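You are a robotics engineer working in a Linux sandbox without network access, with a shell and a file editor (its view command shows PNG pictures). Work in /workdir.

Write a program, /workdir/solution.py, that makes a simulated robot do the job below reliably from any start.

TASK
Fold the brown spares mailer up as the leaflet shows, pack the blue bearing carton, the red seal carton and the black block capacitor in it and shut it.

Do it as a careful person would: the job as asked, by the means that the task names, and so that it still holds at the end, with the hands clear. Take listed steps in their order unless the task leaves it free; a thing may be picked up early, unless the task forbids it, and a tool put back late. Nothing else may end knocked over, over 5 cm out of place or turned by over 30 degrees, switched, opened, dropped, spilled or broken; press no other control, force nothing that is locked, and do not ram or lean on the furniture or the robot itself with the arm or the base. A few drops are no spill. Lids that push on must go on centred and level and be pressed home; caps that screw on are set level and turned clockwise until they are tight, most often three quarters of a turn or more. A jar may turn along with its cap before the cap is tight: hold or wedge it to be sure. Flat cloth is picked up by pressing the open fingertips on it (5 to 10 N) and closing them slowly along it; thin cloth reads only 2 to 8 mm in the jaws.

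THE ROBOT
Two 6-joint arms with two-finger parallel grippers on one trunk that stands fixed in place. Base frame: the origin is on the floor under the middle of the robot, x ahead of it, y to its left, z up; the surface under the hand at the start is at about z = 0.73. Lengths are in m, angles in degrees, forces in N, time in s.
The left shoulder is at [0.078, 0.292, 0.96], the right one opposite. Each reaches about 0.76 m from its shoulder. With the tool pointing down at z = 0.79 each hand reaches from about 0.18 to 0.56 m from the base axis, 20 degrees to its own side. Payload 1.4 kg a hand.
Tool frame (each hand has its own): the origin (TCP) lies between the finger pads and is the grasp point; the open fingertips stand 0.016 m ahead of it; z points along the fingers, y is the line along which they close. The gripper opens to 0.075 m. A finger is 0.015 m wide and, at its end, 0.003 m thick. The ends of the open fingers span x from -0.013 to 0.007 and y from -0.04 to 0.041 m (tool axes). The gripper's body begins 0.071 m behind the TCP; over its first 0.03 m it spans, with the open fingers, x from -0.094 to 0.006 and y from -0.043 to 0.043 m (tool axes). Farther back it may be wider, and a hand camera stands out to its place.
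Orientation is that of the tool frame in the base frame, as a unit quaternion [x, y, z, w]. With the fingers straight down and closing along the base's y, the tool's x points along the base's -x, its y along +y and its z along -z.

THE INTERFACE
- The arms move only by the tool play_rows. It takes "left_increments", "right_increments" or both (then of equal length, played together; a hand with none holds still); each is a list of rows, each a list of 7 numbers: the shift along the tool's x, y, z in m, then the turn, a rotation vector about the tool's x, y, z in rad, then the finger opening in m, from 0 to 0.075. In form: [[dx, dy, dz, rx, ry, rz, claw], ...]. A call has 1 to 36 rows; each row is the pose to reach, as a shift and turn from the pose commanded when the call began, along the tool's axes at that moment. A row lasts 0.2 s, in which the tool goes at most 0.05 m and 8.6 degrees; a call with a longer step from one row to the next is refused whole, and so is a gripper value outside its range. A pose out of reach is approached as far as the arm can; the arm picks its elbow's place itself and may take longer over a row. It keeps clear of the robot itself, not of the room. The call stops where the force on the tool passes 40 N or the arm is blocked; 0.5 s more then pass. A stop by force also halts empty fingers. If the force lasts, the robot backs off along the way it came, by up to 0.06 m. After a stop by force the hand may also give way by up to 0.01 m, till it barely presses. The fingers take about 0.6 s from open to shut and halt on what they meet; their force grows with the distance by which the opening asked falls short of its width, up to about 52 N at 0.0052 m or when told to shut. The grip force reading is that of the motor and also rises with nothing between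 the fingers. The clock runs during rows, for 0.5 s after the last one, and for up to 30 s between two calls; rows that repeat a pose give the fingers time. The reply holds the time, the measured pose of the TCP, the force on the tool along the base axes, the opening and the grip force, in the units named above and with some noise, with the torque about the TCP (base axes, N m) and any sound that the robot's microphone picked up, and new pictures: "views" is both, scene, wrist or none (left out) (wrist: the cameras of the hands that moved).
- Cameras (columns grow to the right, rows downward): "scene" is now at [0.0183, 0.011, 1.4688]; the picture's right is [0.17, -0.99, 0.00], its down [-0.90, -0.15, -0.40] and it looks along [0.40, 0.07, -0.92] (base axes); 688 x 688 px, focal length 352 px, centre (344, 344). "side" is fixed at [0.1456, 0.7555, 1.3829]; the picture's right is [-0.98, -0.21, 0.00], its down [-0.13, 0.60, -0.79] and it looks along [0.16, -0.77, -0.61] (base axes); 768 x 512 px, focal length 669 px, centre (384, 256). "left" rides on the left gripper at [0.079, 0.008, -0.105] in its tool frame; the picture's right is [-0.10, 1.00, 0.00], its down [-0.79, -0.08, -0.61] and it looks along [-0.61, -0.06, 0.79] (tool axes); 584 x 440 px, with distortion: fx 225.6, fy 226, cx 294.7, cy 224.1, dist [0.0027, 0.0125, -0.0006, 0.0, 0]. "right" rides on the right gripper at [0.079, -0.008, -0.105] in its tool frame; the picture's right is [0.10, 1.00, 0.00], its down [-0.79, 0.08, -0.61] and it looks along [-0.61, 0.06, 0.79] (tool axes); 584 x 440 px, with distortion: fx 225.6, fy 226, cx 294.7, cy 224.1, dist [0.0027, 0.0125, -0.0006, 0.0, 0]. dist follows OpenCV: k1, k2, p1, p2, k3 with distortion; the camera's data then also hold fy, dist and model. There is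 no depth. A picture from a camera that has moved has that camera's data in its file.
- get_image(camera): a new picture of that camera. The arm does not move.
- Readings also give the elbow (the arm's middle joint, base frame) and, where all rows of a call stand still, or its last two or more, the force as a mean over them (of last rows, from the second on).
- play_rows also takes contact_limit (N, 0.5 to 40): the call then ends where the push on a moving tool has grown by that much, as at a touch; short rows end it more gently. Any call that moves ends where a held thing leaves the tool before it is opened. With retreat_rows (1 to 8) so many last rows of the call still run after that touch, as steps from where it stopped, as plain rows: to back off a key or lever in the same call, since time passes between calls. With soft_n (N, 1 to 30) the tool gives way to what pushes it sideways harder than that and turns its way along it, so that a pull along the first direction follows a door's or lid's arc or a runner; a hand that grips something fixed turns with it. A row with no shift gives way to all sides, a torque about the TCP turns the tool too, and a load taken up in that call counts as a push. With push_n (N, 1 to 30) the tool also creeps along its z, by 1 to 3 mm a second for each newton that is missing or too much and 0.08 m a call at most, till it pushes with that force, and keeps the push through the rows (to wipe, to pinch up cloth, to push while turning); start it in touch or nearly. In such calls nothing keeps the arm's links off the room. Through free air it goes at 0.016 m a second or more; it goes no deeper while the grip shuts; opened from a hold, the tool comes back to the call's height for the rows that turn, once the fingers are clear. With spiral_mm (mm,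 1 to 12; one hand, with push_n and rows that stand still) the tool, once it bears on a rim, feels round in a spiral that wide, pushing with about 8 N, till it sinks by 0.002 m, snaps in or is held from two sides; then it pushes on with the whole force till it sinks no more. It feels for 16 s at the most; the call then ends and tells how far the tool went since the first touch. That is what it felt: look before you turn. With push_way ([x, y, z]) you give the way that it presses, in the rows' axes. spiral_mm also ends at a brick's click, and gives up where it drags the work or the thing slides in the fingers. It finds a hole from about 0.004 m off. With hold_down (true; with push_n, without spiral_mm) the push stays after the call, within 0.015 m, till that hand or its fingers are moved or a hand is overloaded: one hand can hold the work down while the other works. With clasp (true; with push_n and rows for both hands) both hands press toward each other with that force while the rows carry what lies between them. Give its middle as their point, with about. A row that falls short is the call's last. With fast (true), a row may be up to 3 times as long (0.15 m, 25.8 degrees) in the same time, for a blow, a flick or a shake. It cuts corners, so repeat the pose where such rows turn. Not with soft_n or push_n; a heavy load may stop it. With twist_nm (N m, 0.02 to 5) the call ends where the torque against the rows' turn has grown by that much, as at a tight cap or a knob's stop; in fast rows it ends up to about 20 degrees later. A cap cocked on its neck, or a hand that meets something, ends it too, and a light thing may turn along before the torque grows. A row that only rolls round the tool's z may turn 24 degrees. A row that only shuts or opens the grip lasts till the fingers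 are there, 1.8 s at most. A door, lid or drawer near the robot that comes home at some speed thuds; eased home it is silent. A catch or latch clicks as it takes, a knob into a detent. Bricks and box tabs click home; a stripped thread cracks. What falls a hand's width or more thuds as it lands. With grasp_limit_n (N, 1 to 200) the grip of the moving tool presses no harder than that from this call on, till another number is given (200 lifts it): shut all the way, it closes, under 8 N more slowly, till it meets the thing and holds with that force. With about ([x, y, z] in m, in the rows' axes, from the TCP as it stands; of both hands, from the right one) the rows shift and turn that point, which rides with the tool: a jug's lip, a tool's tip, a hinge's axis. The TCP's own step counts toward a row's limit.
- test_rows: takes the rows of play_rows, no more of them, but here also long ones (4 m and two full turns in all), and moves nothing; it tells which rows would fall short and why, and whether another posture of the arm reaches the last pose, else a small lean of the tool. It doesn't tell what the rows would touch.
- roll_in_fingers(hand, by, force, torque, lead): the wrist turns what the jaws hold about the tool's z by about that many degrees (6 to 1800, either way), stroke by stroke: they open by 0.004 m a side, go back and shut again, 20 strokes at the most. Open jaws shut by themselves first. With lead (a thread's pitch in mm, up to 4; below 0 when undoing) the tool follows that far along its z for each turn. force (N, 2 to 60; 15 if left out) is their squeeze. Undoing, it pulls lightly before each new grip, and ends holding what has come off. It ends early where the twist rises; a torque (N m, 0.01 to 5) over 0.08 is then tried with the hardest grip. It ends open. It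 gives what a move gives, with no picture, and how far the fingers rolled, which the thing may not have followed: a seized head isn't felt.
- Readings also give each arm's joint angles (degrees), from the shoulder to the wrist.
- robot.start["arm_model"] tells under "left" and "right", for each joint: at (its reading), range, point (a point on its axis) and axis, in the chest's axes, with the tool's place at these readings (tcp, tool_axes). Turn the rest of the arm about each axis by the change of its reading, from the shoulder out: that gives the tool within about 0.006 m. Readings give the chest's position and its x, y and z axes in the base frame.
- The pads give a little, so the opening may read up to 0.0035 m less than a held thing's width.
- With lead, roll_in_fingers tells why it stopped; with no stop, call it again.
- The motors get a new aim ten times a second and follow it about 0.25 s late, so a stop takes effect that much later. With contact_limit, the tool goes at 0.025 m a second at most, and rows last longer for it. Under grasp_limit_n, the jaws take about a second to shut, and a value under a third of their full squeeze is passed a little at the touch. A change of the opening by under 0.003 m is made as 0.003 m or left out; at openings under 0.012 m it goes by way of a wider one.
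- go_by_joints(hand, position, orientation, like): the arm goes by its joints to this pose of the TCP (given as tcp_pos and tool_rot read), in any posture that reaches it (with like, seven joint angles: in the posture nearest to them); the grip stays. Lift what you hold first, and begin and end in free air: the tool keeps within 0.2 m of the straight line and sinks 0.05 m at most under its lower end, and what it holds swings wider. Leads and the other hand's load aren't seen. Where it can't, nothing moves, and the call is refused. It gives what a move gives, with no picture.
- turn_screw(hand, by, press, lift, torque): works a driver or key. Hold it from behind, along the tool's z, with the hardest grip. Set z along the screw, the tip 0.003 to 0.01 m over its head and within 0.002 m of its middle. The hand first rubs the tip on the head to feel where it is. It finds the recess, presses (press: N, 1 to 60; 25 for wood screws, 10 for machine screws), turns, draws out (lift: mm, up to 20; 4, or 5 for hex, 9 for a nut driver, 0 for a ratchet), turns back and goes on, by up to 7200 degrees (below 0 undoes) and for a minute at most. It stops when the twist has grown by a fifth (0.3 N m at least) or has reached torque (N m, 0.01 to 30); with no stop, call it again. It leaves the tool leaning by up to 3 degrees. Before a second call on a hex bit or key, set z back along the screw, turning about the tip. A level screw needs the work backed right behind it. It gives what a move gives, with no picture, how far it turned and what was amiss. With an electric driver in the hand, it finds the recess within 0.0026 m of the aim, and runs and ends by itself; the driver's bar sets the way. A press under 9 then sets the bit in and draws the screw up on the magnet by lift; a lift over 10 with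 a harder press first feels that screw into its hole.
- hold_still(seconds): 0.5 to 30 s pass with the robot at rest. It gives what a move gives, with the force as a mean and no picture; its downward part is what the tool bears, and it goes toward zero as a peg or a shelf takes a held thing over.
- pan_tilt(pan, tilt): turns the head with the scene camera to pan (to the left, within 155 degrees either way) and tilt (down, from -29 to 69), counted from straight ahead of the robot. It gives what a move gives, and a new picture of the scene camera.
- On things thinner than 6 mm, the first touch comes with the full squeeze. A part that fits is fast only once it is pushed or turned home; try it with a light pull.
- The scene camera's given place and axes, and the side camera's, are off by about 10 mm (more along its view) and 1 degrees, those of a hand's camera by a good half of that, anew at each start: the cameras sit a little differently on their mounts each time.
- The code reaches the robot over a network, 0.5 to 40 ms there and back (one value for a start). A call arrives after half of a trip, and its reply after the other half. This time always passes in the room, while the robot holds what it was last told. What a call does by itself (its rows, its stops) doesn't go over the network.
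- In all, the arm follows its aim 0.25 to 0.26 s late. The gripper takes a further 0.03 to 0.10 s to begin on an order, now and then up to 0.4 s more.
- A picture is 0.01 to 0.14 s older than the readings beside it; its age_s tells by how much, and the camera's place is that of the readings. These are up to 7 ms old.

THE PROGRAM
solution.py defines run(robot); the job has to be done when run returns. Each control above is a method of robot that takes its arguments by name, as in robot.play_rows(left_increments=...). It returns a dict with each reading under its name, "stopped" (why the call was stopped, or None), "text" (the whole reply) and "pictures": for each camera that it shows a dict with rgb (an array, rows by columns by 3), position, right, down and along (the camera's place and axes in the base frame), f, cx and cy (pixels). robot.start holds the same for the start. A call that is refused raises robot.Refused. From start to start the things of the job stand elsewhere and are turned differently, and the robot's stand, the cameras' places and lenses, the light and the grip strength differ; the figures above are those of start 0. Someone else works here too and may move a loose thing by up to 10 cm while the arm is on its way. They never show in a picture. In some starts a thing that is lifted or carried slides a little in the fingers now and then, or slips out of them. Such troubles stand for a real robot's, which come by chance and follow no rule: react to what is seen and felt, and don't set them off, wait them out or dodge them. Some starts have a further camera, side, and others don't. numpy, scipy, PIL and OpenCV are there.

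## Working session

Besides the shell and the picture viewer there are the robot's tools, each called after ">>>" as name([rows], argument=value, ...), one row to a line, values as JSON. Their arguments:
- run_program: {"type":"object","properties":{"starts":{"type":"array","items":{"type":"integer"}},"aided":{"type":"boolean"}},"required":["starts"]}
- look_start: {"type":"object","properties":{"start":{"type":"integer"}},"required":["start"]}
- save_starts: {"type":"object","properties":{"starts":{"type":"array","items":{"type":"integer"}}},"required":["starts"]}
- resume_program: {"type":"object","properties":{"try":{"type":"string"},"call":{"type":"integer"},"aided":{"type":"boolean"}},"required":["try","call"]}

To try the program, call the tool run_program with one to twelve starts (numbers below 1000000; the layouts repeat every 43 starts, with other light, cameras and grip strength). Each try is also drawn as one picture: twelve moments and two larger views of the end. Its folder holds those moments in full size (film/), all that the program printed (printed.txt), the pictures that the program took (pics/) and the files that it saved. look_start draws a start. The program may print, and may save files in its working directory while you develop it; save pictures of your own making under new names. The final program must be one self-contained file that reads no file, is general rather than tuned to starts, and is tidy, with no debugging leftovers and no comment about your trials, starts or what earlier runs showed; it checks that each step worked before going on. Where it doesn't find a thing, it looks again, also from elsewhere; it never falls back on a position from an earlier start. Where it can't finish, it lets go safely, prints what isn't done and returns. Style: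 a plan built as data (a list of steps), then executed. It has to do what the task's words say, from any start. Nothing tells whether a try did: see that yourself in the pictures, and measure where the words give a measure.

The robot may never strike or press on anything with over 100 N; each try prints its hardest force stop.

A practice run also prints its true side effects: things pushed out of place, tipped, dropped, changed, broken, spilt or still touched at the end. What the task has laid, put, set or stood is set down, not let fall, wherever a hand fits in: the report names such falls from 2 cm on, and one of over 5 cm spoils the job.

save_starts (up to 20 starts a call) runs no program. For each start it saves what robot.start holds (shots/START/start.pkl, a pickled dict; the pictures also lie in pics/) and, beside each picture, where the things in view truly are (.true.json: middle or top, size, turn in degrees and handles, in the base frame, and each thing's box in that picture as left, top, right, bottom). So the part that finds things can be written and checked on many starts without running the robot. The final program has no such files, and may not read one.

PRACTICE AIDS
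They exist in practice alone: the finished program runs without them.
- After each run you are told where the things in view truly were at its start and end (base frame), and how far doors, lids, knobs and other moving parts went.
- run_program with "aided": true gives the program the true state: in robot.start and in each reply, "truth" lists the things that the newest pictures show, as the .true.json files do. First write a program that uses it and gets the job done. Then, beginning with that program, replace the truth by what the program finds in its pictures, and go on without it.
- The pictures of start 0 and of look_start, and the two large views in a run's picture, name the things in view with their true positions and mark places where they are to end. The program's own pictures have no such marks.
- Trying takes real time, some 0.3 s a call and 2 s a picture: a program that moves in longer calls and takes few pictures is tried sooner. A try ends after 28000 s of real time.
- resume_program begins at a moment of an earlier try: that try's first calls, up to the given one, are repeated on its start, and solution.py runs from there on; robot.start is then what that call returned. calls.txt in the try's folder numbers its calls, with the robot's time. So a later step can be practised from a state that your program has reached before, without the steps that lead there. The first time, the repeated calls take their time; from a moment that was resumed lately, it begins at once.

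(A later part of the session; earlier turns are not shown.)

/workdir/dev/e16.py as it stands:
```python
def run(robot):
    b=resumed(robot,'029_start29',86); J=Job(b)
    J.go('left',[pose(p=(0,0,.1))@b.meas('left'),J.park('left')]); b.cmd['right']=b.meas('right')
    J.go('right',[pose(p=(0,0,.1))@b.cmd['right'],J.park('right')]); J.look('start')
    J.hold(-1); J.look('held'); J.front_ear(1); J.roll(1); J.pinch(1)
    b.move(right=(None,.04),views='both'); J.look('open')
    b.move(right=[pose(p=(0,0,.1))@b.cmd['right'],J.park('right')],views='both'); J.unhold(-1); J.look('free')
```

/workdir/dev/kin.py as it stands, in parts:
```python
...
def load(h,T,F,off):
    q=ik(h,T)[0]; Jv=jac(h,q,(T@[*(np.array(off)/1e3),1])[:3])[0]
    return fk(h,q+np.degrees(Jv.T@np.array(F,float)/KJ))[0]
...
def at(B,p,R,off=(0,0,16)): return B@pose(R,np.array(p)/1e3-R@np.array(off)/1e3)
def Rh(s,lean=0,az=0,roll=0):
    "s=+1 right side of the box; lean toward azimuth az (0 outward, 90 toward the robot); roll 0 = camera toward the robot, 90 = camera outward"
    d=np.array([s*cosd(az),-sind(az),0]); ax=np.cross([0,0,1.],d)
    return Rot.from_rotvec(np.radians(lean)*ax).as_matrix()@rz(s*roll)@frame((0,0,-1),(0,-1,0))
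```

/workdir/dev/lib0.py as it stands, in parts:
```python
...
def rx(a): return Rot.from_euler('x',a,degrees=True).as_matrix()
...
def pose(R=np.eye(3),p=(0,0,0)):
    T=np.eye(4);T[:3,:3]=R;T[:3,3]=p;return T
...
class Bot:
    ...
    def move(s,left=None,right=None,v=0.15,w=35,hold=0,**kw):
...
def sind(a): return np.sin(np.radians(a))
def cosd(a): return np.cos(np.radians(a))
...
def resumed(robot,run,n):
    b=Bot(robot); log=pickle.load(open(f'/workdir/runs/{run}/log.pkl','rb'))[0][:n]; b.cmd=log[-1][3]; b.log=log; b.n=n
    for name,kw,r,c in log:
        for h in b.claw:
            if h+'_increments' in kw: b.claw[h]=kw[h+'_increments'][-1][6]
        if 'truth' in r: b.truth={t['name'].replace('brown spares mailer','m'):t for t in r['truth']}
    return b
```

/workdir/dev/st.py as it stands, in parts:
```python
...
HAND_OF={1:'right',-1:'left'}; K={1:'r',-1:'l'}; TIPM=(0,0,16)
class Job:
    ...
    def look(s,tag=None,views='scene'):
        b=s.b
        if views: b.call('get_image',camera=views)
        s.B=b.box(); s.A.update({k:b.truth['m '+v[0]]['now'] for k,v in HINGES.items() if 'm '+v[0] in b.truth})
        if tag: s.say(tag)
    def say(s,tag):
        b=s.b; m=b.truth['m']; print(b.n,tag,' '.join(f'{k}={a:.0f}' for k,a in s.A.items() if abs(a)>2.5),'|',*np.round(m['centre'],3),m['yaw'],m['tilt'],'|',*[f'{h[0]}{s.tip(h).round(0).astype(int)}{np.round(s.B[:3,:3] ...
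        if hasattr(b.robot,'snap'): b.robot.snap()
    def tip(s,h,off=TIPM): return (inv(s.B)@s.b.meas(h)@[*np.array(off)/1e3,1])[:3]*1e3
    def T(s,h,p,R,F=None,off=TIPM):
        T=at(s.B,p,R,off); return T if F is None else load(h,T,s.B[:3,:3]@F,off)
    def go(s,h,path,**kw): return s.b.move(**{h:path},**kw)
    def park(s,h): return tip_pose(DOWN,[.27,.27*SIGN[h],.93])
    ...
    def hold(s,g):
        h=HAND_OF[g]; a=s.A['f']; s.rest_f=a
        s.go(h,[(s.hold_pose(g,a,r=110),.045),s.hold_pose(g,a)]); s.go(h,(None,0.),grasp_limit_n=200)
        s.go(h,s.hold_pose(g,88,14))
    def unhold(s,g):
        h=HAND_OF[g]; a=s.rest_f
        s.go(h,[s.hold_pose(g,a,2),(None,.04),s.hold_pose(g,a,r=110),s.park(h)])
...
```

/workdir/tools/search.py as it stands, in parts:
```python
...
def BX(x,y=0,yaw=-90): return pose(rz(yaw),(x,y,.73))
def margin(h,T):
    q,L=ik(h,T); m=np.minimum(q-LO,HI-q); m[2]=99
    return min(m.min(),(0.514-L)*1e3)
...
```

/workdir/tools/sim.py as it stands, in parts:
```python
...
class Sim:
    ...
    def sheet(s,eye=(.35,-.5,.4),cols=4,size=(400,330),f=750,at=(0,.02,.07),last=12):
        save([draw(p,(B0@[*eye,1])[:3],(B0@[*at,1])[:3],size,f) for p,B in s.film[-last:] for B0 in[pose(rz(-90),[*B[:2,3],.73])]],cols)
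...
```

```bash
cd /workdir; sed -i "s/hasattr(b.robot,'hits')/'Sim' in globals()/; s/hasattr(b.robot,'snap')/'Sim' in globals()/" dev/st.py
sed -i "s/J.go('left',\[pose(p=(0,0,.1))@b.meas('left'),J.park('left')\])/J.go('left',[pose(p=(-.03,.02,.08))@b.meas('left'),J.park('left')])/" dev/e16.py
cat dev/lib0.py dev/kin.py dev/st.py dev/e16.py > solution.py
```

```text
(no output)
```

>>> resume_program(try="029_start29", call=86, aided=true)

```text
start 29: the program ran to its end; ended at 291 s after 43 calls; force stops 0; side effects: none; picture: runs/031_start29/film.png
truly, at the start (base frame, m): brown spares mailer middle [0.42, -0.002, 0.731], turned -89.0 degrees; blue bearing carton middle [0.528, 0.243, 0.738], turned 72.0 degrees; brown spares mailer inside top [0.424, -0.002, 0.733], turned -89.0 degrees; red seal carton middle [0.53, 0.33, 0.74], turned -118.0 degrees; black block capacitor middle [0.648, -0.285, 0.739], turned 131.0 degrees; brown spares mailer right front ear middle [0.341, -0.116, 0.731], turned to -0.0 degrees (shut 90.0, open 0.0); brown spares mailer right wall top middle [0.424, -0.161, 0.731], turned to -0.0 degrees (shut 90.0, open 0.0); brown spares mailer right outer wall middle [0.423, -0.127, 0.731], turned to -0.0 degrees (shut 90.0, open 0.0); brown spares mailer right inner wall middle [0.425, -0.195, 0.731], turned to -0.0 degrees (shut 90.0, open 0.0); brown spares mailer right back ear middle [0.504, -0.112, 0.731], turned to 0.0 degrees (shut 90.0, open 0.0); brown spares mailer front wall middle [0.337, -0.004, 0.731], turned to 0.0 degrees (shut 90.0, open 0.0); brown spares mailer back wall middle [0.503, 0.001, 0.731], turned to -0.0 degrees (shut 90.0, open 0.0); brown spares mailer right lid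 wing middle [0.587, -0.102, 0.731], turned to 0.0 degrees (shut 90.0, open 0.0); large former block middle [0.42, 0.49, 0.736], turned -8.0 degrees; brown spares mailer left front ear middle [0.335, 0.109, 0.731], turned to -0.0 degrees (shut 90.0, open 0.0); brown spares mailer lid middle [0.584, 0.003, 0.731], turned to -0.0 degrees (shut 90.0, open 0.0)
truly, at the end (base frame, m): brown spares mailer middle [0.426, 0.0, 0.732], turned -87.0 degrees; blue bearing carton middle [0.528, 0.243, 0.738], turned 72.0 degrees; brown spares mailer inside top [0.43, 0.001, 0.733], turned -87.0 degrees; red seal carton middle [0.53, 0.33, 0.74], turned -118.0 degrees; black block capacitor middle [0.648, -0.285, 0.739], turned 131.0 degrees; brown spares mailer left front ear middle [0.362, 0.11, 0.761], turned to -8.2 degrees (shut 90.0, open 0.0); brown spares mailer right inner wall middle [0.431, -0.111, 0.807], turned to 32.6 degrees (shut 90.0, open 0.0); brown spares mailer right wall top middle [0.432, -0.134, 0.782], turned to 54.6 degrees (shut 90.0, open 0.0); brown spares mailer left inner wall middle [0.417, 0.194, 0.732], turned to -0.0 degrees (shut 90.0, open 0.0); brown spares mailer right front ear middle [0.396, -0.095, 0.765], turned to 78.4 degrees (shut 90.0, open 0.0); brown spares mailer left wall top middle [0.419, 0.16, 0.732], turned to -0.1 degrees (shut 90.0, open 0.0); brown spares mailer right outer wall middle [0.431, -0.114, 0.755], turned to 48.6 degrees (shut 90.0, open 0.0); brown spares mailer left outer wall middle [0.421, 0.125, 0.732], turned to 0.5 degrees (shut 90.0, open 0.0); brown spares mailer front wall middle [0.37, -0.002, 0.762], turned to 81.2 degrees (shut 90.0, open 0.0); large former block middle [0.42, 0.49, 0.736],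 turned -8.0 degrees; brown spares mailer left back ear middle [0.503, 0.117, 0.732], turned to 0.4 degrees (shut 90.0, open 0.0)
truly, parts that move: brown spares mailer right front ear turns from 90 (shut) to 0 (open) degrees: -0 at the start, -5.1 to 149.2 on the way, 78.4 at the end; brown spares mailer right wall top turns from 90 (shut) to 0 (open) degrees: -0 at the start, -0 to 100.5 on the way, 54.6 at the end; brown spares mailer right outer wall turns from 90 (shut) to 0 (open) degrees: -0 at the start, -0 to 90.4 on the way, 48.6 at the end; brown spares mailer right inner wall turns from 90 (shut) to 0 (open) degrees: -0 at the start, -0 to 64.6 on the way, 32.6 at the end; brown spares mailer right back ear turns from 90 (shut) to 0 (open) degrees: 0 at the start, 0 to 1.4 on the way, 1.3 at the end; brown spares mailer front wall turns from 90 (shut) to 0 (open) degrees: 0 at the start, 0 to 87.9 on the way, 81.2 at the end; brown spares mailer back wall turns from 90 (shut) to 0 (open) degrees: -0 at the start, -0.1 to -0 on the way, -0 at the end; brown spares mailer right lid wing turns from 90 (shut) to 0 (open) degrees: 0 at the start, 0 to 0 on the way, 0 at the end
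90 start f=80 efl=-8 efr=-5 | 0.435 -0.011 0.732 -86.0 0 | l[-292 -143  197][0 0 0] r[ 245 -183  201][0 1 0] 
94 held f=86 efl=-8 efr=-5 | 0.436 -0.012 0.732 -87.0 0 | l[-49 -55  30][-2 -1 13] r[ 246 -180  200][0 1 0] 
97 ear f=86 efl=-8 efr=149 | 0.436 -0.012 0.732 -87.0 0 | l[-49 -55  30][-2 -2 14] r[ 64 -37  43][0 3 0] 
100 ear rest f=86 efl=-8 efr=75 | 0.436 -0.012 0.732 -87.0 0 | l[-49 -55  30][-1 -1 14] r[115 -24 123][1 0 0] 
102 lifted f=73 efl=-8 efr=75 | 0.434 -0.011 0.779 -88.0 10 | l[-47 -56  89][ 1 -1 -1] r[255   6  16][ 0 -2  0] 
104 under f=74 efl=-8 efr=75 | 0.432 -0.006 0.777 -87.0 10 | l[-46 -54  87][-1  0 -1] r[203  -1  14][ 3  1 -1] 
106 down f=88 efl=-8 efr=75 or=11 tr=8 ir=7 | 0.425 0.003 0.732 -87.0 0 | l[-49 -54  29][-7 -3 27] r[205   6  23][ 1 -2  0] 
108 (178, 55) f=88 efl=-8 efr=75 or=21 tr=14 ir=13 | 0.426 0.003 0.732 -87.0 0 | l[-49 -55  29][-5 -3 27] r[183  -1  50][3 0 0] 
110 (155, 82) f=87 efl=-8 efr=77 or=28 tr=37 ir=14 | 0.426 0.003 0.731 -87.0 0 | l[-49 -55  29][-6 -4 27] r[169   1  67][ 2  1 -1] 
112 (122, 97) f=88 efl=-8 efr=86 or=59 tr=28 ir=8 | 0.426 0.003 0.732 -87.0 0 | l[-49 -55  29][-5 -2 26] r[147   0  82][ 0 -1  0] 
114 (88, 94) f=88 efl=-8 efr=89 or=83 tr=24 ir=5 | 0.426 0.003 0.732 -87.0 0 | l[-49 -55  29][-5 -4 26] r[126  -1  81][ 1 -2  1] 
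116 (68, 74) f=88 efl=-8 efr=90 or=90 tr=57 ir=11 | 0.426 0.003 0.731 -87.0 0 | l[-49 -55  29][-4 -3 24] r[108  -1  70][ 2 -2  4] 
118 (60, 50) f=88 efl=-8 efr=90 or=90 tr=100 ir=17 | 0.426 0.003 0.731 -87.0 0 | l[-49 -55  29][-5 -2 24] r[100  -2  55][ 1 -1  4] 
120 (60, 30) f=88 efl=-8 efr=90 or=90 tr=100 ir=43 | 0.426 0.003 0.731 -87.0 0 | l[-49 -55  29][-6 -2 25] r[97 -1 34][-1  0  2] 
122 f f=88 efl=-8 efr=89 or=89 tr=98 ir=63 | 0.426 0.001 0.732 -87.0 0 | l[-49 -54  29][-4 -4 25] r[82 -1 31][-1  3  5] 
124 g f=88 efl=-8 efr=89 or=89 tr=97 ir=65 | 0.426 0.001 0.731 -87.0 0 | l[-49 -54  29][-5 -3 22] r[82 -1 30][0 2 6] 
126 open f=88 efl=-8 efr=89 or=89 tr=94 ir=54 | 0.426 0.001 0.732 -87.0 0 | l[-49 -54  29][-5 -3 23] r[81 -1 31][-1  0  1] 
129 free f=81 efl=-8 efr=78 or=49 tr=55 ir=33 | 0.426 0.0 0.732 -87.0 0 | l[-278 -141  200][ 0 -2 -1] r[ 260 -170  197][0 2 0]
```

```bash
cd /workdir; cat tools/sheet.py; ls runs/031_start29/pics | tail -14; python - <<'E'
import pickle
log=pickle.load(open('runs/031_start29/log.pkl','rb'))[0]
for i,(n,kw,r,c) in enumerate(log[116:],117):
    print(i,n,r['t'],r['right_opening'],r['right_finger_force'],r['right_force'],r['right_torque'],r.get('sound'))
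E
```

```text
import sys,glob
from PIL import Image,ImageDraw
# usage: sheet.py out cols scale files...
out,cols,sc=sys.argv[1],int(sys.argv[2]),float(sys.argv[3]); fs=sys.argv[4:]
ims=[]
for f in fs:
    im=Image.open(f).convert('RGB')
    if 'left' in f.split('/')[-1] or 'right' in f.split('/')[-1]: im=im.rotate(180)
    im=im.resize((int(im.width*sc),int(im.height*sc)),Image.LANCZOS); ImageDraw.Draw(im).text((3,3),f.split('/')[-1],fill=(255,255,0)); ims.append(im)
w=max(i.width for i in ims);h=max(i.height for i in ims)
W=Image.new('RGB',(w*cols,h*((len(ims)+cols-1)//cols)))
for i,im in enumerate(ims): W.paste(im,((i%cols)*w,(i//cols)*h))
W.save(out)
158_scene.json
158_scene.png
159_right.json
159_right.png
159_scene.json
159_scene.png
160_scene.json
160_scene.png
161_right.json
161_right.png
161_scene.json
161_scene.png
163_scene.json
163_scene.png
117 play_rows 278.4 0.0749 0.0 [-1.1, -1.0, 4.4] [0.17, 0.0, 0.06] None
118 get_image 278.4 0.0749 0.0 [-1.1, -1.0, 4.4] [0.17, 0.0, 0.06] None
119 play_rows 279.4 0.0749 0.1 [0.2, 1.0, 2.2] [0.08, 0.0, -0.03] None
120 get_image 279.4 0.0749 0.1 [0.2, 1.0, 2.2] [0.08, 0.0, -0.03] None
121 play_rows 280.6 0.0208 19.9 [2.8, 0.7, 4.6] [0.33, 0.23, 0.13] None
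122 get_image 280.6 0.0208 19.9 [2.8, 0.7, 4.6] [0.33, 0.23, 0.13] None
123 play_rows 281.4 0.0205 19.7 [2.1, 0.0, 6.1] [0.41, 0.07, 0.01] None
124 get_image 281.4 0.0205 19.7 [2.1, 0.0, 6.1] [0.41, 0.07, 0.01] None
125 play_rows 282.9 0.0403 0.1 [-0.3, 0.9, 1.0] [0.0, 0.0, 0.03] None
126 get_image 282.9 0.0403 0.1 [-0.3, 0.9, 1.0] [0.0, 0.0, 0.03] None
127 play_rows 286.1 0.0403 0.0 [1.8, 0.8, -0.1] [-0.03, 0.03, -0.02] None
128 play_rows 290.9 0.0403 0.1 [1.7, 0.2, -0.4] [-0.01, 0.01, -0.02] None
129 get_image 290.9 0.0403 0.1 [1.7, 0.2, -0.4] [-0.01, 0.01, -0.02] None
```

```bash
cd /workdir; python tools/sheet.py /tmp/v/a.png 2 1.2 runs/031_start29/pics/159_right.png runs/031_start29/pics/161_right.png; python - <<'E'
import pickle
log=pickle.load(open('/workdir/runs/031_start29/log.pkl','rb'))[0]
for i in (120,122): print(log[i][2]['text'][:1500]); print()
E
ls runs/031_start29/film
```

```text
t: 280.6
left_tcp_pos: [0.369, 0.0555, 0.7729]
left_tool_rot: [0.658, 0.704, -0.181, 0.197]
left_force: [-4.0, 3.7, 24.7]
left_torque: [0.24, 0.03, 0.02]
left_opening: 0.0023
left_finger_force: 54.1
left_joint angles: [32.8, 31.6, 0.0, 116.7, 11.7, 65.7, -49.1]
left_elbow: [0.193, 0.2141, 1.1851]
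right_tcp_pos: [0.4295, -0.0813, 0.7767]
right_tool_rot: [-0.022, 1.0, 0.013, 0.0]
right_force: [2.8, 0.7, 4.6]
right_torque: [0.33, 0.23, 0.13]
right_opening: 0.0208
right_finger_force: 19.9
right_joint angles: [27.6, 54.0, 0.0, 72.7, 52.7, 88.6, 25.1]
right_elbow: [0.2669, -0.1922, 1.1151]
right joints allow a turn about the tool's z of: [90.0, -150.0]
chest position: [-0.0004, -0.0002, 0.96]
chest axes: [[1.0, 0.0, 0.0004], [0.0, 1.0, 0.0], [-0.0004, 0.0, 1.0]]
head pan, tilt: [-3.5, 56.6]
stops so far: 6, the hardest at 51 N

t: 281.4
left_tcp_pos: [0.369, 0.0554, 0.7729]
left_tool_rot: [0.658, 0.704, -0.181, 0.197]
left_force: [-3.3, 4.4, 22.5]
left_mean force: [-2.65, 4.09, 23.19]
left_torque: [-0.03, 0.03, 0.02]
left_opening: 0.0023
left_finger_force: 54.2
left_joint angles: [32.8, 31.6, 0.0, 116.7, 11.7, 65.7, -49.1]
left_elbow: [0.193, 0.2141, 1.1851]
right_tcp_pos: [0.4292, -0.0815, 0.7764]
right_tool_rot: [-0.023, 1.0, 0.013, 0.001]
right_force: [2.1, 0.0, 6.1]
right_mean force: [2.15, 0.2, 5.65]
right_torque: [0.41, 0.07, 0.01]
right_opening: 0.0205
right_finger_force: 19.7
right_joint angles: [27.6, 53.8, 0.0, 73.1, 52.3, 88.7, 25.1]
right_elbow: [0.2659, -0.1918, 1.1159]
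right joints allow a turn about the tool's z of: [90.0, -150.0]
chest position: [-0.0004, -0.0001, 0.96]
chest axes: [[1.0, 0.0, 0.0004], [0.0, 1.0, -0.0001], [-0.0004, 0.0001, 1.0]]
head pan, tilt: [-3.5, 56.6]
stops so far: 6, the hardest at 51 N

00_240s.png
01_245s.png
02_257s.png
03_266s.png
04_270s.png
05_273s.png
06_276s.png
07_278s.png
08_281s.png
09_283s.png
10_286s.png
11_291s.png
```

View /tmp/v/a.png

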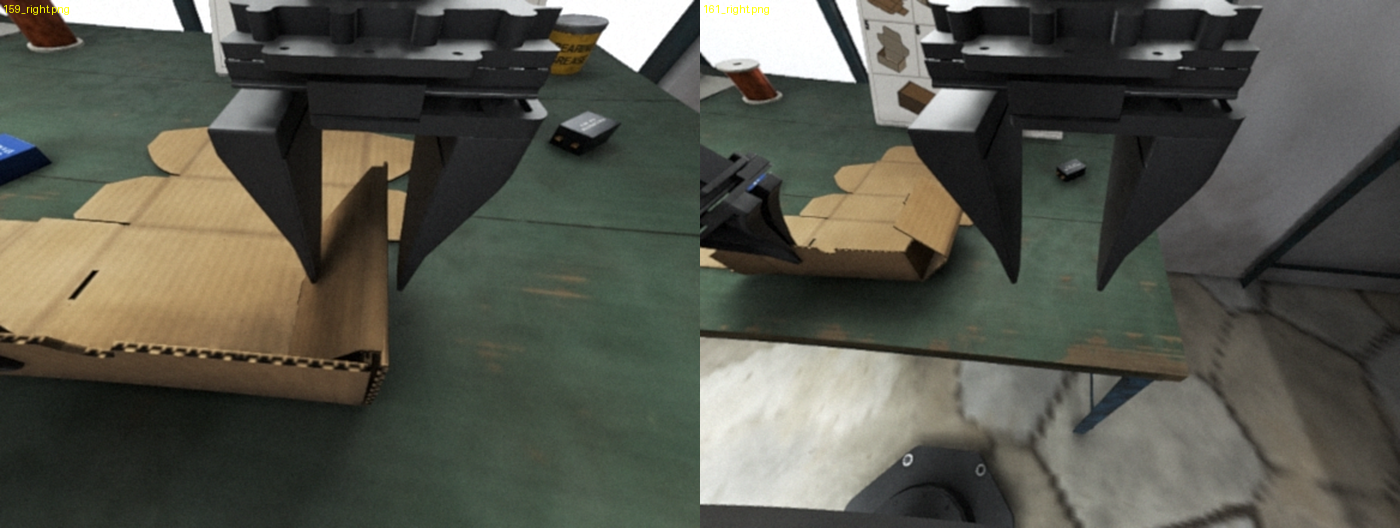

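```bash
cd /workdir; cat > dev/e17.py <<'E'
def run(robot):
    b=resumed(robot,'031_start29',120); J=Job(b); J.rest_f=80; h='right'
    J.go(h,J.T(h,(92,0,13),Rh(1,0,90,0)),v=.03); J.look('low')
    for op in (.05,.04,.03,.024,.018,.012,0):
        J.go(h,(None,op),grasp_limit_n=200); print(op,b.r['right_opening'],b.r['right_finger_force']); J.look('p')
    b.move(right=(None,.04),views='both'); J.look('open')
    b.move(right=[pose(p=(-.02,0,.08))@b.cmd['right'],J.park('right')],views='both'); J.look('away'); J.unhold(-1); J.look('free')
E
cat dev/lib0.py dev/kin.py dev/st.py dev/e17.py > solution.py
```

```text
(no output)
```

>>> resume_program(try="031_start29", call=120, aided=true)

```text
start 29: the program ran to its end; ended at 298 s after 23 calls; force stops 0; side effects: none; picture: runs/032_start29/film.png
truly, at the start (base frame, m): brown spares mailer middle [0.42, -0.002, 0.731], turned -89.0 degrees; blue bearing carton middle [0.528, 0.243, 0.738], turned 72.0 degrees; brown spares mailer inside top [0.424, -0.002, 0.733], turned -89.0 degrees; red seal carton middle [0.53, 0.33, 0.74], turned -118.0 degrees; black block capacitor middle [0.648, -0.285, 0.739], turned 131.0 degrees; brown spares mailer right front ear middle [0.341, -0.116, 0.731], turned to -0.0 degrees (shut 90.0, open 0.0); brown spares mailer right wall top middle [0.424, -0.161, 0.731], turned to -0.0 degrees (shut 90.0, open 0.0); brown spares mailer right outer wall middle [0.423, -0.127, 0.731], turned to -0.0 degrees (shut 90.0, open 0.0); brown spares mailer right inner wall middle [0.425, -0.195, 0.731], turned to -0.0 degrees (shut 90.0, open 0.0); brown spares mailer right back ear middle [0.504, -0.112, 0.731], turned to 0.0 degrees (shut 90.0, open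 0.0); brown spares mailer front wall middle [0.337, -0.004, 0.731], turned to 0.0 degrees (shut 90.0, open 0.0); brown spares mailer back wall middle [0.503, 0.001, 0.731], turned to -0.0 degrees (shut 90.0, open 0.0); brown spares mailer right lid wing middle [0.587, -0.102, 0.731], turned to 0.0 degrees (shut 90.0, open 0.0); large former block middle [0.42, 0.49, 0.736], turned -8.0 degrees; brown spares mailer left front ear middle [0.335, 0.109, 0.731], turned to -0.0 degrees (shut 90.0, open 0.0); brown spares mailer lid middle [0.584, 0.003, 0.731], turned to -0.0 degrees (shut 90.0, open 0.0)
truly, at the end (base frame, m): brown spares mailer middle [0.428, -0.008, 0.732], turned -88.0 degrees; blue bearing carton middle [0.528, 0.243, 0.738], turned 72.0 degrees; brown spares mailer inside top [0.432, -0.008, 0.733], turned -88.0 degrees; red seal carton middle [0.53, 0.33, 0.74], turned -118.0 degrees; black block capacitor middle [0.648, -0.285, 0.739], turned 131.0 degrees; brown spares mailer left front ear middle [0.369, 0.103, 0.761], turned to -8.2 degrees (shut 90.0, open 0.0); brown spares mailer left inner wall middle [0.422, 0.186, 0.732], turned to 0.0 degrees (shut 90.0, open 0.0); brown spares mailer right wall top middle [0.431, -0.098, 0.795], turned to 81.4 degrees (shut 90.0, open 0.0); brown spares mailer right front ear middle [0.401, -0.099, 0.762], turned to 89.4 degrees (shut 90.0, open 0.0); brown spares mailer left wall top middle [0.423, 0.152, 0.732], turned to 0.0 degrees (shut 90.0, open 0.0); brown spares mailer right outer wall middle [0.432, -0.101, 0.763], turned to 89.6 degrees (shut 90.0, open 0.0); brown spares mailer right inner wall middle [0.431, -0.094, 0.765], turned to 97.9 degrees (shut 90.0, open 0.0); brown spares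 mailer left outer wall middle [0.424, 0.117, 0.732], turned to 0.1 degrees (shut 90.0, open 0.0); brown spares mailer front wall middle [0.376, -0.01, 0.763], turned to 87.9 degrees (shut 90.0, open 0.0); large former block middle [0.42, 0.49, 0.736], turned -8.0 degrees; brown spares mailer left back ear middle [0.506, 0.107, 0.732], turned to 0.3 degrees (shut 90.0, open 0.0)
truly, parts that move: brown spares mailer right front ear turns from 90 (shut) to 0 (open) degrees: -0 at the start, -5.1 to 149.2 on the way, 89.4 at the end; brown spares mailer right wall top turns from 90 (shut) to 0 (open) degrees: -0 at the start, -0 to 100.5 on the way, 81.4 at the end; brown spares mailer right outer wall turns from 90 (shut) to 0 (open) degrees: -0 at the start, -0 to 90.4 on the way, 89.6 at the end; brown spares mailer right inner wall turns from 90 (shut) to 0 (open) degrees: -0 at the start, -0 to 99.4 on the way, 97.9 at the end; brown spares mailer right back ear turns from 90 (shut) to 0 (open) degrees: 0 at the start, 0 to 1.4 on the way, 1.3 at the end; brown spares mailer front wall turns from 90 (shut) to 0 (open) degrees: 0 at the start, 0 to 88 on the way, 87.9 at the end; brown spares mailer back wall turns from 90 (shut) to 0 (open) degrees: -0 at the start, -0.1 to -0 on the way, 0 at the end; brown spares mailer right lid wing turns from 90 (shut) to 0 (open) degrees: 0 at the start, 0 to 0 on the way, 0 at the end
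123 low f=88 efl=-8 efr=90 or=90 tr=100 ir=49 | 0.426 0.003 0.732 -87.0 0 | l[-49 -55  29][-6 -3 25] r[90  0 15][1 0 1] 
0.05 0.0502 0.2
125 p f=88 efl=-8 efr=90 or=90 tr=99 ir=59 | 0.426 0.003 0.732 -87.0 0 | l[-49 -55  29][-5 -3 25] r[89  0 14][ 0 -1  2] 
0.04 0.0403 0.7
127 p f=88 efl=-8 efr=89 or=90 tr=99 ir=62 | 0.426 0.002 0.732 -87.0 0 | l[-49 -54  29][-6 -3 24] r[86  0 14][-2  1  1] 
0.03 0.0304 1.0
129 p f=88 efl=-8 efr=89 or=89 tr=98 ir=63 | 0.426 0.001 0.732 -87.0 0 | l[-49 -54  29][-5 -2 22] r[83  0 14][-1 -1  0] 
STOP stopped in row 1 (right hand): the held thing left the tool; the commanded pose is now the measured one []
0.024 0.0241 0.0
131 p f=88 efl=-8 efr=89 or=89 tr=79 ir=90 | 0.427 0.0 0.732 -87.0 0 | l[-48 -54  31][0 0 3] r[84 -1 15][-2  0 -1] 
STOP stopped in row 1 (right hand): the held thing left the tool; the commanded pose is now the measured one []
0.018 0.0178 6.0
133 p f=88 efl=-8 efr=89 or=90 tr=75 ir=96 | 0.427 -0.001 0.732 -87.0 0 | l[-49 -53  32][-1 -1  3] r[83 -1 14][1 1 0] 
STOP stopped in row 1 (right hand): the held thing left the tool; the commanded pose is now the measured one []
0.012 0.0122 0.1
135 p f=88 efl=-8 efr=89 or=90 tr=80 ir=99 | 0.427 0.0 0.732 -87.0 0 | l[-48 -54  32][ 0 -1  2] r[85 -1 14][-1  2  0] 
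  >> heard click
0 0.0083 53.7
  >> heard click
137 p f=88 efl=-8 efr=90 or=90 tr=81 ir=99 | 0.427 0.0 0.732 -87.0 0 | l[-48 -54  32][0 0 1] r[86 -1 14][ 1 -1  0] 
139 open f=88 efl=-8 efr=89 or=90 tr=81 ir=98 | 0.427 0.0 0.732 -87.0 0 | l[-48 -54  32][ 0 -1  0] r[86 -2 13][0 1 0] 
141 away f=88 efl=-8 efr=89 or=90 tr=81 ir=98 | 0.427 0.0 0.731 -87.0 0 | l[-48 -54  32][-1  0  2] r[ 262 -169  200][0 1 0] 
143 free f=88 efl=-8 efr=89 or=90 tr=81 ir=98 | 0.428 -0.008 0.732 -88.0 0 | l[-281 -144  199][ 0 -1 -1] r[ 257 -167  200][ 0  0 -1]
```

```bash
cd /workdir; cat > dev/e18.py <<'E'
def run(robot):
    b=resumed(robot,'032_start29',143); J=Job(b); h='right'
    J.go(h,[(J.T(h,(89,10,110),Rh(1,0,90,0)),.04),J.T(h,(89,10,40),Rh(1,0,90,0))]); J.go(h,(None,0.),grasp_limit_n=200)
    J.go(h,J.T(h,(89,10,40),Rh(1,0,90,0),(0,0,-18))); J.look('held')
    h='left'; R=Rh(-1,40,0,90); B=J.B
    J.go(h,[(J.T(h,(-80,-30,110),R),0),J.T(h,(-30,-30,45),R)])
    for y in (-50,-58,-66,-74,-82,-90,-40):
        J.go(h,at(B,(-30,y,45),R),v=.04,hold=2); J.look(str(y))
E
cat dev/lib0.py dev/kin.py dev/st.py dev/e18.py > solution.py
```

```text
(no output)
```

>>> resume_program(try="032_start29", call=143, aided=true)

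```text
start 29: the program ran to its end; ended at 317 s after 20 calls; force stops 0; side effects: pk mailer right side is still touched; pk mailer right inner is still touched; pk mailer front is still touched; picture: runs/033_start29/film.png
truly, at the start (base frame, m): brown spares mailer middle [0.42, -0.002, 0.731], turned -89.0 degrees; blue bearing carton middle [0.528, 0.243, 0.738], turned 72.0 degrees; brown spares mailer inside top [0.424, -0.002, 0.733], turned -89.0 degrees; red seal carton middle [0.53, 0.33, 0.74], turned -118.0 degrees; black block capacitor middle [0.648, -0.285, 0.739], turned 131.0 degrees; brown spares mailer right front ear middle [0.341, -0.116, 0.731], turned to -0.0 degrees (shut 90.0, open 0.0); brown spares mailer right wall top middle [0.424, -0.161, 0.731], turned to -0.0 degrees (shut 90.0, open 0.0); brown spares mailer right outer wall middle [0.423, -0.127, 0.731], turned to -0.0 degrees (shut 90.0, open 0.0); brown spares mailer right inner wall middle [0.425, -0.195, 0.731], turned to -0.0 degrees (shut 90.0, open 0.0); brown spares mailer right back ear middle [0.504, -0.112, 0.731], turned to 0.0 degrees (shut 90.0, open 0.0); brown spares mailer front wall middle [0.337, -0.004, 0.731], turned to 0.0 degrees (shut 90.0, open 0.0); brown spares mailer back wall middle [0.503, 0.001, 0.731], turned to -0.0 degrees (shut 90.0, open 0.0); brown spares mailer right lid wing middle [0.587, -0.102, 0.731], turned to 0.0 degrees (shut 90.0, open 0.0); large former block middle [0.42, 0.49, 0.736], turned -8.0 degrees; brown spares mailer left front ear middle [0.335, 0.109, 0.731], turned to -0.0 degrees (shut 90.0, open 0.0); brown spares mailer lid middle [0.584, 0.003, 0.731], turned to -0.0 degrees (shut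 90.0, open 0.0)
truly, at the end (base frame, m): brown spares mailer middle [0.426, -0.01, 0.731], turned -87.0 degrees; blue bearing carton middle [0.528, 0.243, 0.738], turned 72.0 degrees; brown spares mailer inside top [0.43, -0.01, 0.733], turned -87.0 degrees; red seal carton middle [0.53, 0.33, 0.74], turned -118.0 degrees; black block capacitor middle [0.648, -0.285, 0.739], turned 131.0 degrees; brown spares mailer right wall top middle [0.431, -0.099, 0.795], turned to 81.6 degrees (shut 90.0, open 0.0); brown spares mailer right inner wall middle [0.431, -0.096, 0.765], turned to 98.8 degrees (shut 90.0, open 0.0); brown spares mailer right outer wall middle [0.432, -0.103, 0.763], turned to 90.4 degrees (shut 90.0, open 0.0); brown spares mailer right front ear middle [0.403, -0.101, 0.762], turned to 89.9 degrees (shut 90.0, open 0.0); brown spares mailer front wall middle [0.375, -0.013, 0.763], turned to 90.1 degrees (shut 90.0, open 0.0); brown spares mailer right back ear middle [0.514, -0.117, 0.732], turned to 1.1 degrees (shut 90.0, open 0.0); brown spares mailer left front ear middle [0.365, 0.099, 0.762], turned to -8.2 degrees (shut 90.0, open 0.0); brown spares mailer back wall middle [0.509, -0.005, 0.732], turned to 0.0 degrees (shut 90.0, open 0.0); brown spares mailer left outer wall middle [0.419, 0.115, 0.732], turned to 0.0 degrees (shut 90.0, open 0.0); brown spares mailer left wall top middle [0.417, 0.15, 0.732], turned to 0.0 degrees (shut 90.0, open 0.0); brown spares mailer right lid wing middle [0.596, -0.105, 0.732], turned to 1.1 degrees (shut 90.0, open 0.0)
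truly, parts that move: brown spares mailer right front ear turns from 90 (shut) to 0 (open) degrees: -0 at the start, -0 to 90 on the way, 89.9 at the end; brown spares mailer right wall top turns from 90 (shut) to 0 (open) degrees: -0 at the start, -0 to 100.1 on the way, 81.6 at the end; brown spares mailer right outer wall turns from 90 (shut) to 0 (open) degrees: -0 at the start, -0 to 90.4 on the way, 90.4 at the end; brown spares mailer right inner wall turns from 90 (shut) to 0 (open) degrees: -0 at the start, -0 to 99.4 on the way, 98.8 at the end; brown spares mailer right back ear turns from 90 (shut) to 0 (open) degrees: 0 at the start, 0 to 1.4 on the way, 1.1 at the end; brown spares mailer front wall turns from 90 (shut) to 0 (open) degrees: 0 at the start, 0 to 90.1 on the way, 90.1 at the end; brown spares mailer back wall turns from 90 (shut) to 0 (open) degrees: -0 at the start, -0.1 to 0.1 on the way, 0 at the end; brown spares mailer right lid wing turns from 90 (shut) to 0 (open) degrees: 0 at the start, 0 to 1.1 on the way, 1.1 at the end
148 held f=88 efl=-8 efr=90 or=90 tr=81 ir=99 | 0.428 -0.009 0.732 -88.0 0 | l[-283 -144  199][0 0 0] r[88 11 38][ 2 -4 15] 
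151 -50 f=88 efl=-8 efr=90 or=90 tr=81 ir=99 | 0.428 -0.009 0.731 -88.0 0 | l[-19 -45  59][0 0 1] r[88 11 38][ 1 -2 16] 
153 -58 f=88 efl=-8 efr=90 or=90 tr=81 ir=99 | 0.428 -0.009 0.731 -88.0 0 | l[-19 -49  60][ 0  2 -1] r[88 11 38][ 0 -2 16] 
155 -66 f=88 efl=-8 efr=90 or=90 tr=82 ir=99 | 0.428 -0.009 0.732 -88.0 0 | l[-19 -50  62][-1  2  0] r[87 11 38][ 2 -3 17] 
157 -74 f=88 efl=-8 efr=90 or=90 tr=82 ir=99 | 0.427 -0.009 0.731 -87.0 0 | l[-18 -52  63][ 1  5 -1] r[88 10 38][ 1 -3 16] 
159 -82 f=88 efl=-8 efr=90 or=90 tr=82 ir=99 | 0.426 -0.01 0.731 -87.0 0 | l[-19 -53  65][ 1  5 -2] r[87 11 38][ 1 -2 14] 
161 -90 f=87 efl=-8 efr=90 or=90 tr=82 ir=99 | 0.426 -0.01 0.731 -87.0 0 | l[-21 -78  60][0 0 0] r[87 11 38][ 1 -1 15] 
163 -40 f=90 efl=-8 efr=90 or=90 tr=82 ir=99 | 0.426 -0.01 0.731 -87.0 0 | l[-21 -53  61][-2 -5  4] r[87 11 38][ 1 -1 16]
```

```bash
cd /workdir; cat >> dev/st.py <<'E'
    def swing_pose(s,g,th,psi,F=(0,0,0),B=None,r=30,x=48,lean=33):
        p=np.array((g*x,51.6-103.2*cosd(th)+r*cosd(psi),1.5+103.2*sind(th)+r*sind(psi))); B=s.B if B is None else B
        return load(HAND_OF[g],at(B,p,rx(psi-90)@Rh(g,lean,0,90),TIPM),B[:3,:3]@F,TIPM)
    def back(s,g,top=140,psi=55):
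        h=HAND_OF[g]; o=HAND_OF[-g]; R=Rh(-g,25,0,90); B=s.B; pin=lambda z,F=None:s.T(o,(-g*55,135,z),R,F)
        s.go(o,[(pin(100),.075),pin(10)]); s.go(o,pin(1,(0,0,-22)),v=.02); s.look('pin')
        def Q(th):
            M=.0045*(.38*th+9) if th>15 else .0045*th; t=(M+.1)/.103; c=min(12,th/8)
            return s.swing_pose(g,th,90+(psi-90)*max(0,th-70)/(top-70),np.array([0,t*sind(th)+c*cosd(th),t*cosd(th)-c*sind(th)]),B)
        for a,e in((10,40),(50,80)): s.go(h,[Q(q) for q in range(a,e+1,10)],v=.08); s.look(f'swing {e}')
        s.go(o,[at(B,(-g*80,150,70),R,TIPM),s.park(o)]); s.look('unpinned')
        for e in range(100,top+1,20): s.go(h,[Q(e-10),Q(e)],v=.06); s.look(f'swing {e}')
        s.go(h,[s.swing_pose(g,q,90+(psi-90)*max(0,q-70)/(top-70),(0,0,0),B) for q in range(top-20,19,-20)]+[s.swing_pose(g,0,92,(0,0,-14),B)],v=.1); s.look('back down')
E
cat > /tmp/t3.py <<'E'
exec(open('/workdir/tools/sim.py').read()); Bot.save=lambda s:None
exec(open('/workdir/dev/st.py').read())
S=Sim(BX(.36),dict(f=50)); J=Job(Bot(S))
for x0 in(.34,.37,.40,.43):
  for lean in (33,45):
    print(x0,lean,[[round(margin('left',J.swing_pose(-1,th,psi,B=BX(x0),lean=lean))) for psi in(75,60,45,30)] for th in(120,150)])
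J.hold(-1); J.look('held'); J.back(-1); S.sheet(eye=(0,.6,.3),at=(0.05,0,.07))
E
time python /tmp/t3.py
```

```text
0.34 33 [[20, -15, -27, -40], [14, -12, -24, -37]]
0.34 45 [[33, 1, -23, -37], [29, -7, -21, -35]]
0.37 33 [[10, -15, -28, -41], [-2, -12, -25, -38]]
0.37 45 [[25, -11, -24, -38], [8, -8, -21, -35]]
0.4 33 [[-4, -16, -28, -41], [-2, -13, -25, -39]]
0.4 45 [[8, -11, -25, -38], [-2, -8, -22, -36]]
0.43 33 [[-4, -16, -29, -41], [-2, -13, -26, -39]]
0.43 45 [[-2, -12, -25, -39], [-2, -9, -23, -37]]
STOP force []
5 held f=48 | 0.358 0.0 0.731 -90 0 | l[-66 -61  21][0 1 0] r[250 -78 220][-1  0  1] L.fm0|f:2 L.plate|beam:185
8 pin f=50 | 0.356 0.0 0.731 -89 0 | l[-67 -59  20][1 0 1] r[ 60 135   5][ 1 -2 30] L.fm0|f:1 R.fm0|lid:18 R.fp0|b:13
10 swing 40 f=50 | 0.356 0.001 0.731 -89 0 | l[-45  -5 100][0 1 1] r[ 61 135   5][ 2 -2 30] R.fm0|lid:16 R.fp0|b:14
12 swing 80 f=50 | 0.356 0.001 0.731 -89 0 | l[-53  55 126][ 0 -1  0] r[ 60 135   5][ 2  0 30] R.fm0|lid:15 R.fp0|b:15
14 unpinned f=50 | 0.356 -0.001 0.731 -90 0 | l[-57  54 126][ 0  0 -1] r[268 -86 200][ 0 -1  1] R.fm0|lid:13 R.fp0|b:14
16 swing 100 f=50 | 0.356 -0.001 0.731 -90 0 | l[-59  88 118][ 0 -1  0] r[269 -86 200][0 0 0] 
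  >> left hand out of reach row 4 (array([ 21.3315,  78.0519,  13.76  , 100.0097,  53.9144, -64.9518]), np.float64(0.5165372072254303))
STOP None [('left hand out of reach', 'row 4 (array([ 21.3315,  78.0519,  13.76  , 100.0097,  53.9144, -64.9518]), np.float64(0.5165372072254303))')]
  >> left hand out of reach row 4 (array([ 21.3315,  78.0519,  13.76  , 100.0097,  53.9144, -64.9518]), np.float64(0.5165372072254303))
18 swing 120 f=50 | 0.356 -0.001 0.731 -90 0 | l[-62 103 106][0 1 0] r[269 -86 200][ 0 -1  0] 
  >> left hand out of reach row 1 (array([ 21.3849,  69.416 ,  31.2681,  91.2642,  53.9524, -64.7472]), np.float64(0.5102886331859777))
STOP None [('left hand out of reach', 'row 1 (array([ 21.3849,  69.416 ,  31.2681,  91.2642,  53.9524, -64.7472]), np.float64(0.5102886331859777))')]
  >> left hand out of reach row 1 (array([ 21.3849,  69.416 ,  31.2681,  91.2642,  53.9524, -64.7472]), np.float64(0.5102886331859777))
20 swing 140 f=50 | 0.356 -0.001 0.731 -90 0 | l[-62 103 106][-1  0  0] r[269 -86 200][-1  1  1] 
  >> left hand out of reach row 1 (array([ 21.1696,  76.8205,  13.76  ,  99.4772,  50.3834, -64.9635]), np.float64(0.5163108777057637))
STOP None [('left hand out of reach', 'row 1 (array([ 21.1696,  76.8205,  13.76  ,  99.4772,  50.3834, -64.9635]), np.float64(0.5163108777057637))')]
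  >> left hand out of reach row 1 (array([ 21.1696,  76.8205,  13.76  ,  99.4772,  50.3834, -64.9635]), np.float64(0.5163108777057637))
22 back down f=50 | 0.356 -0.001 0.731 -90 0 | l[-62 103 106][ 0  0 -1] r[269 -86 200][0 0 1] 
real	0m7.041s
user	0m6.957s
sys	0m0.099s
```

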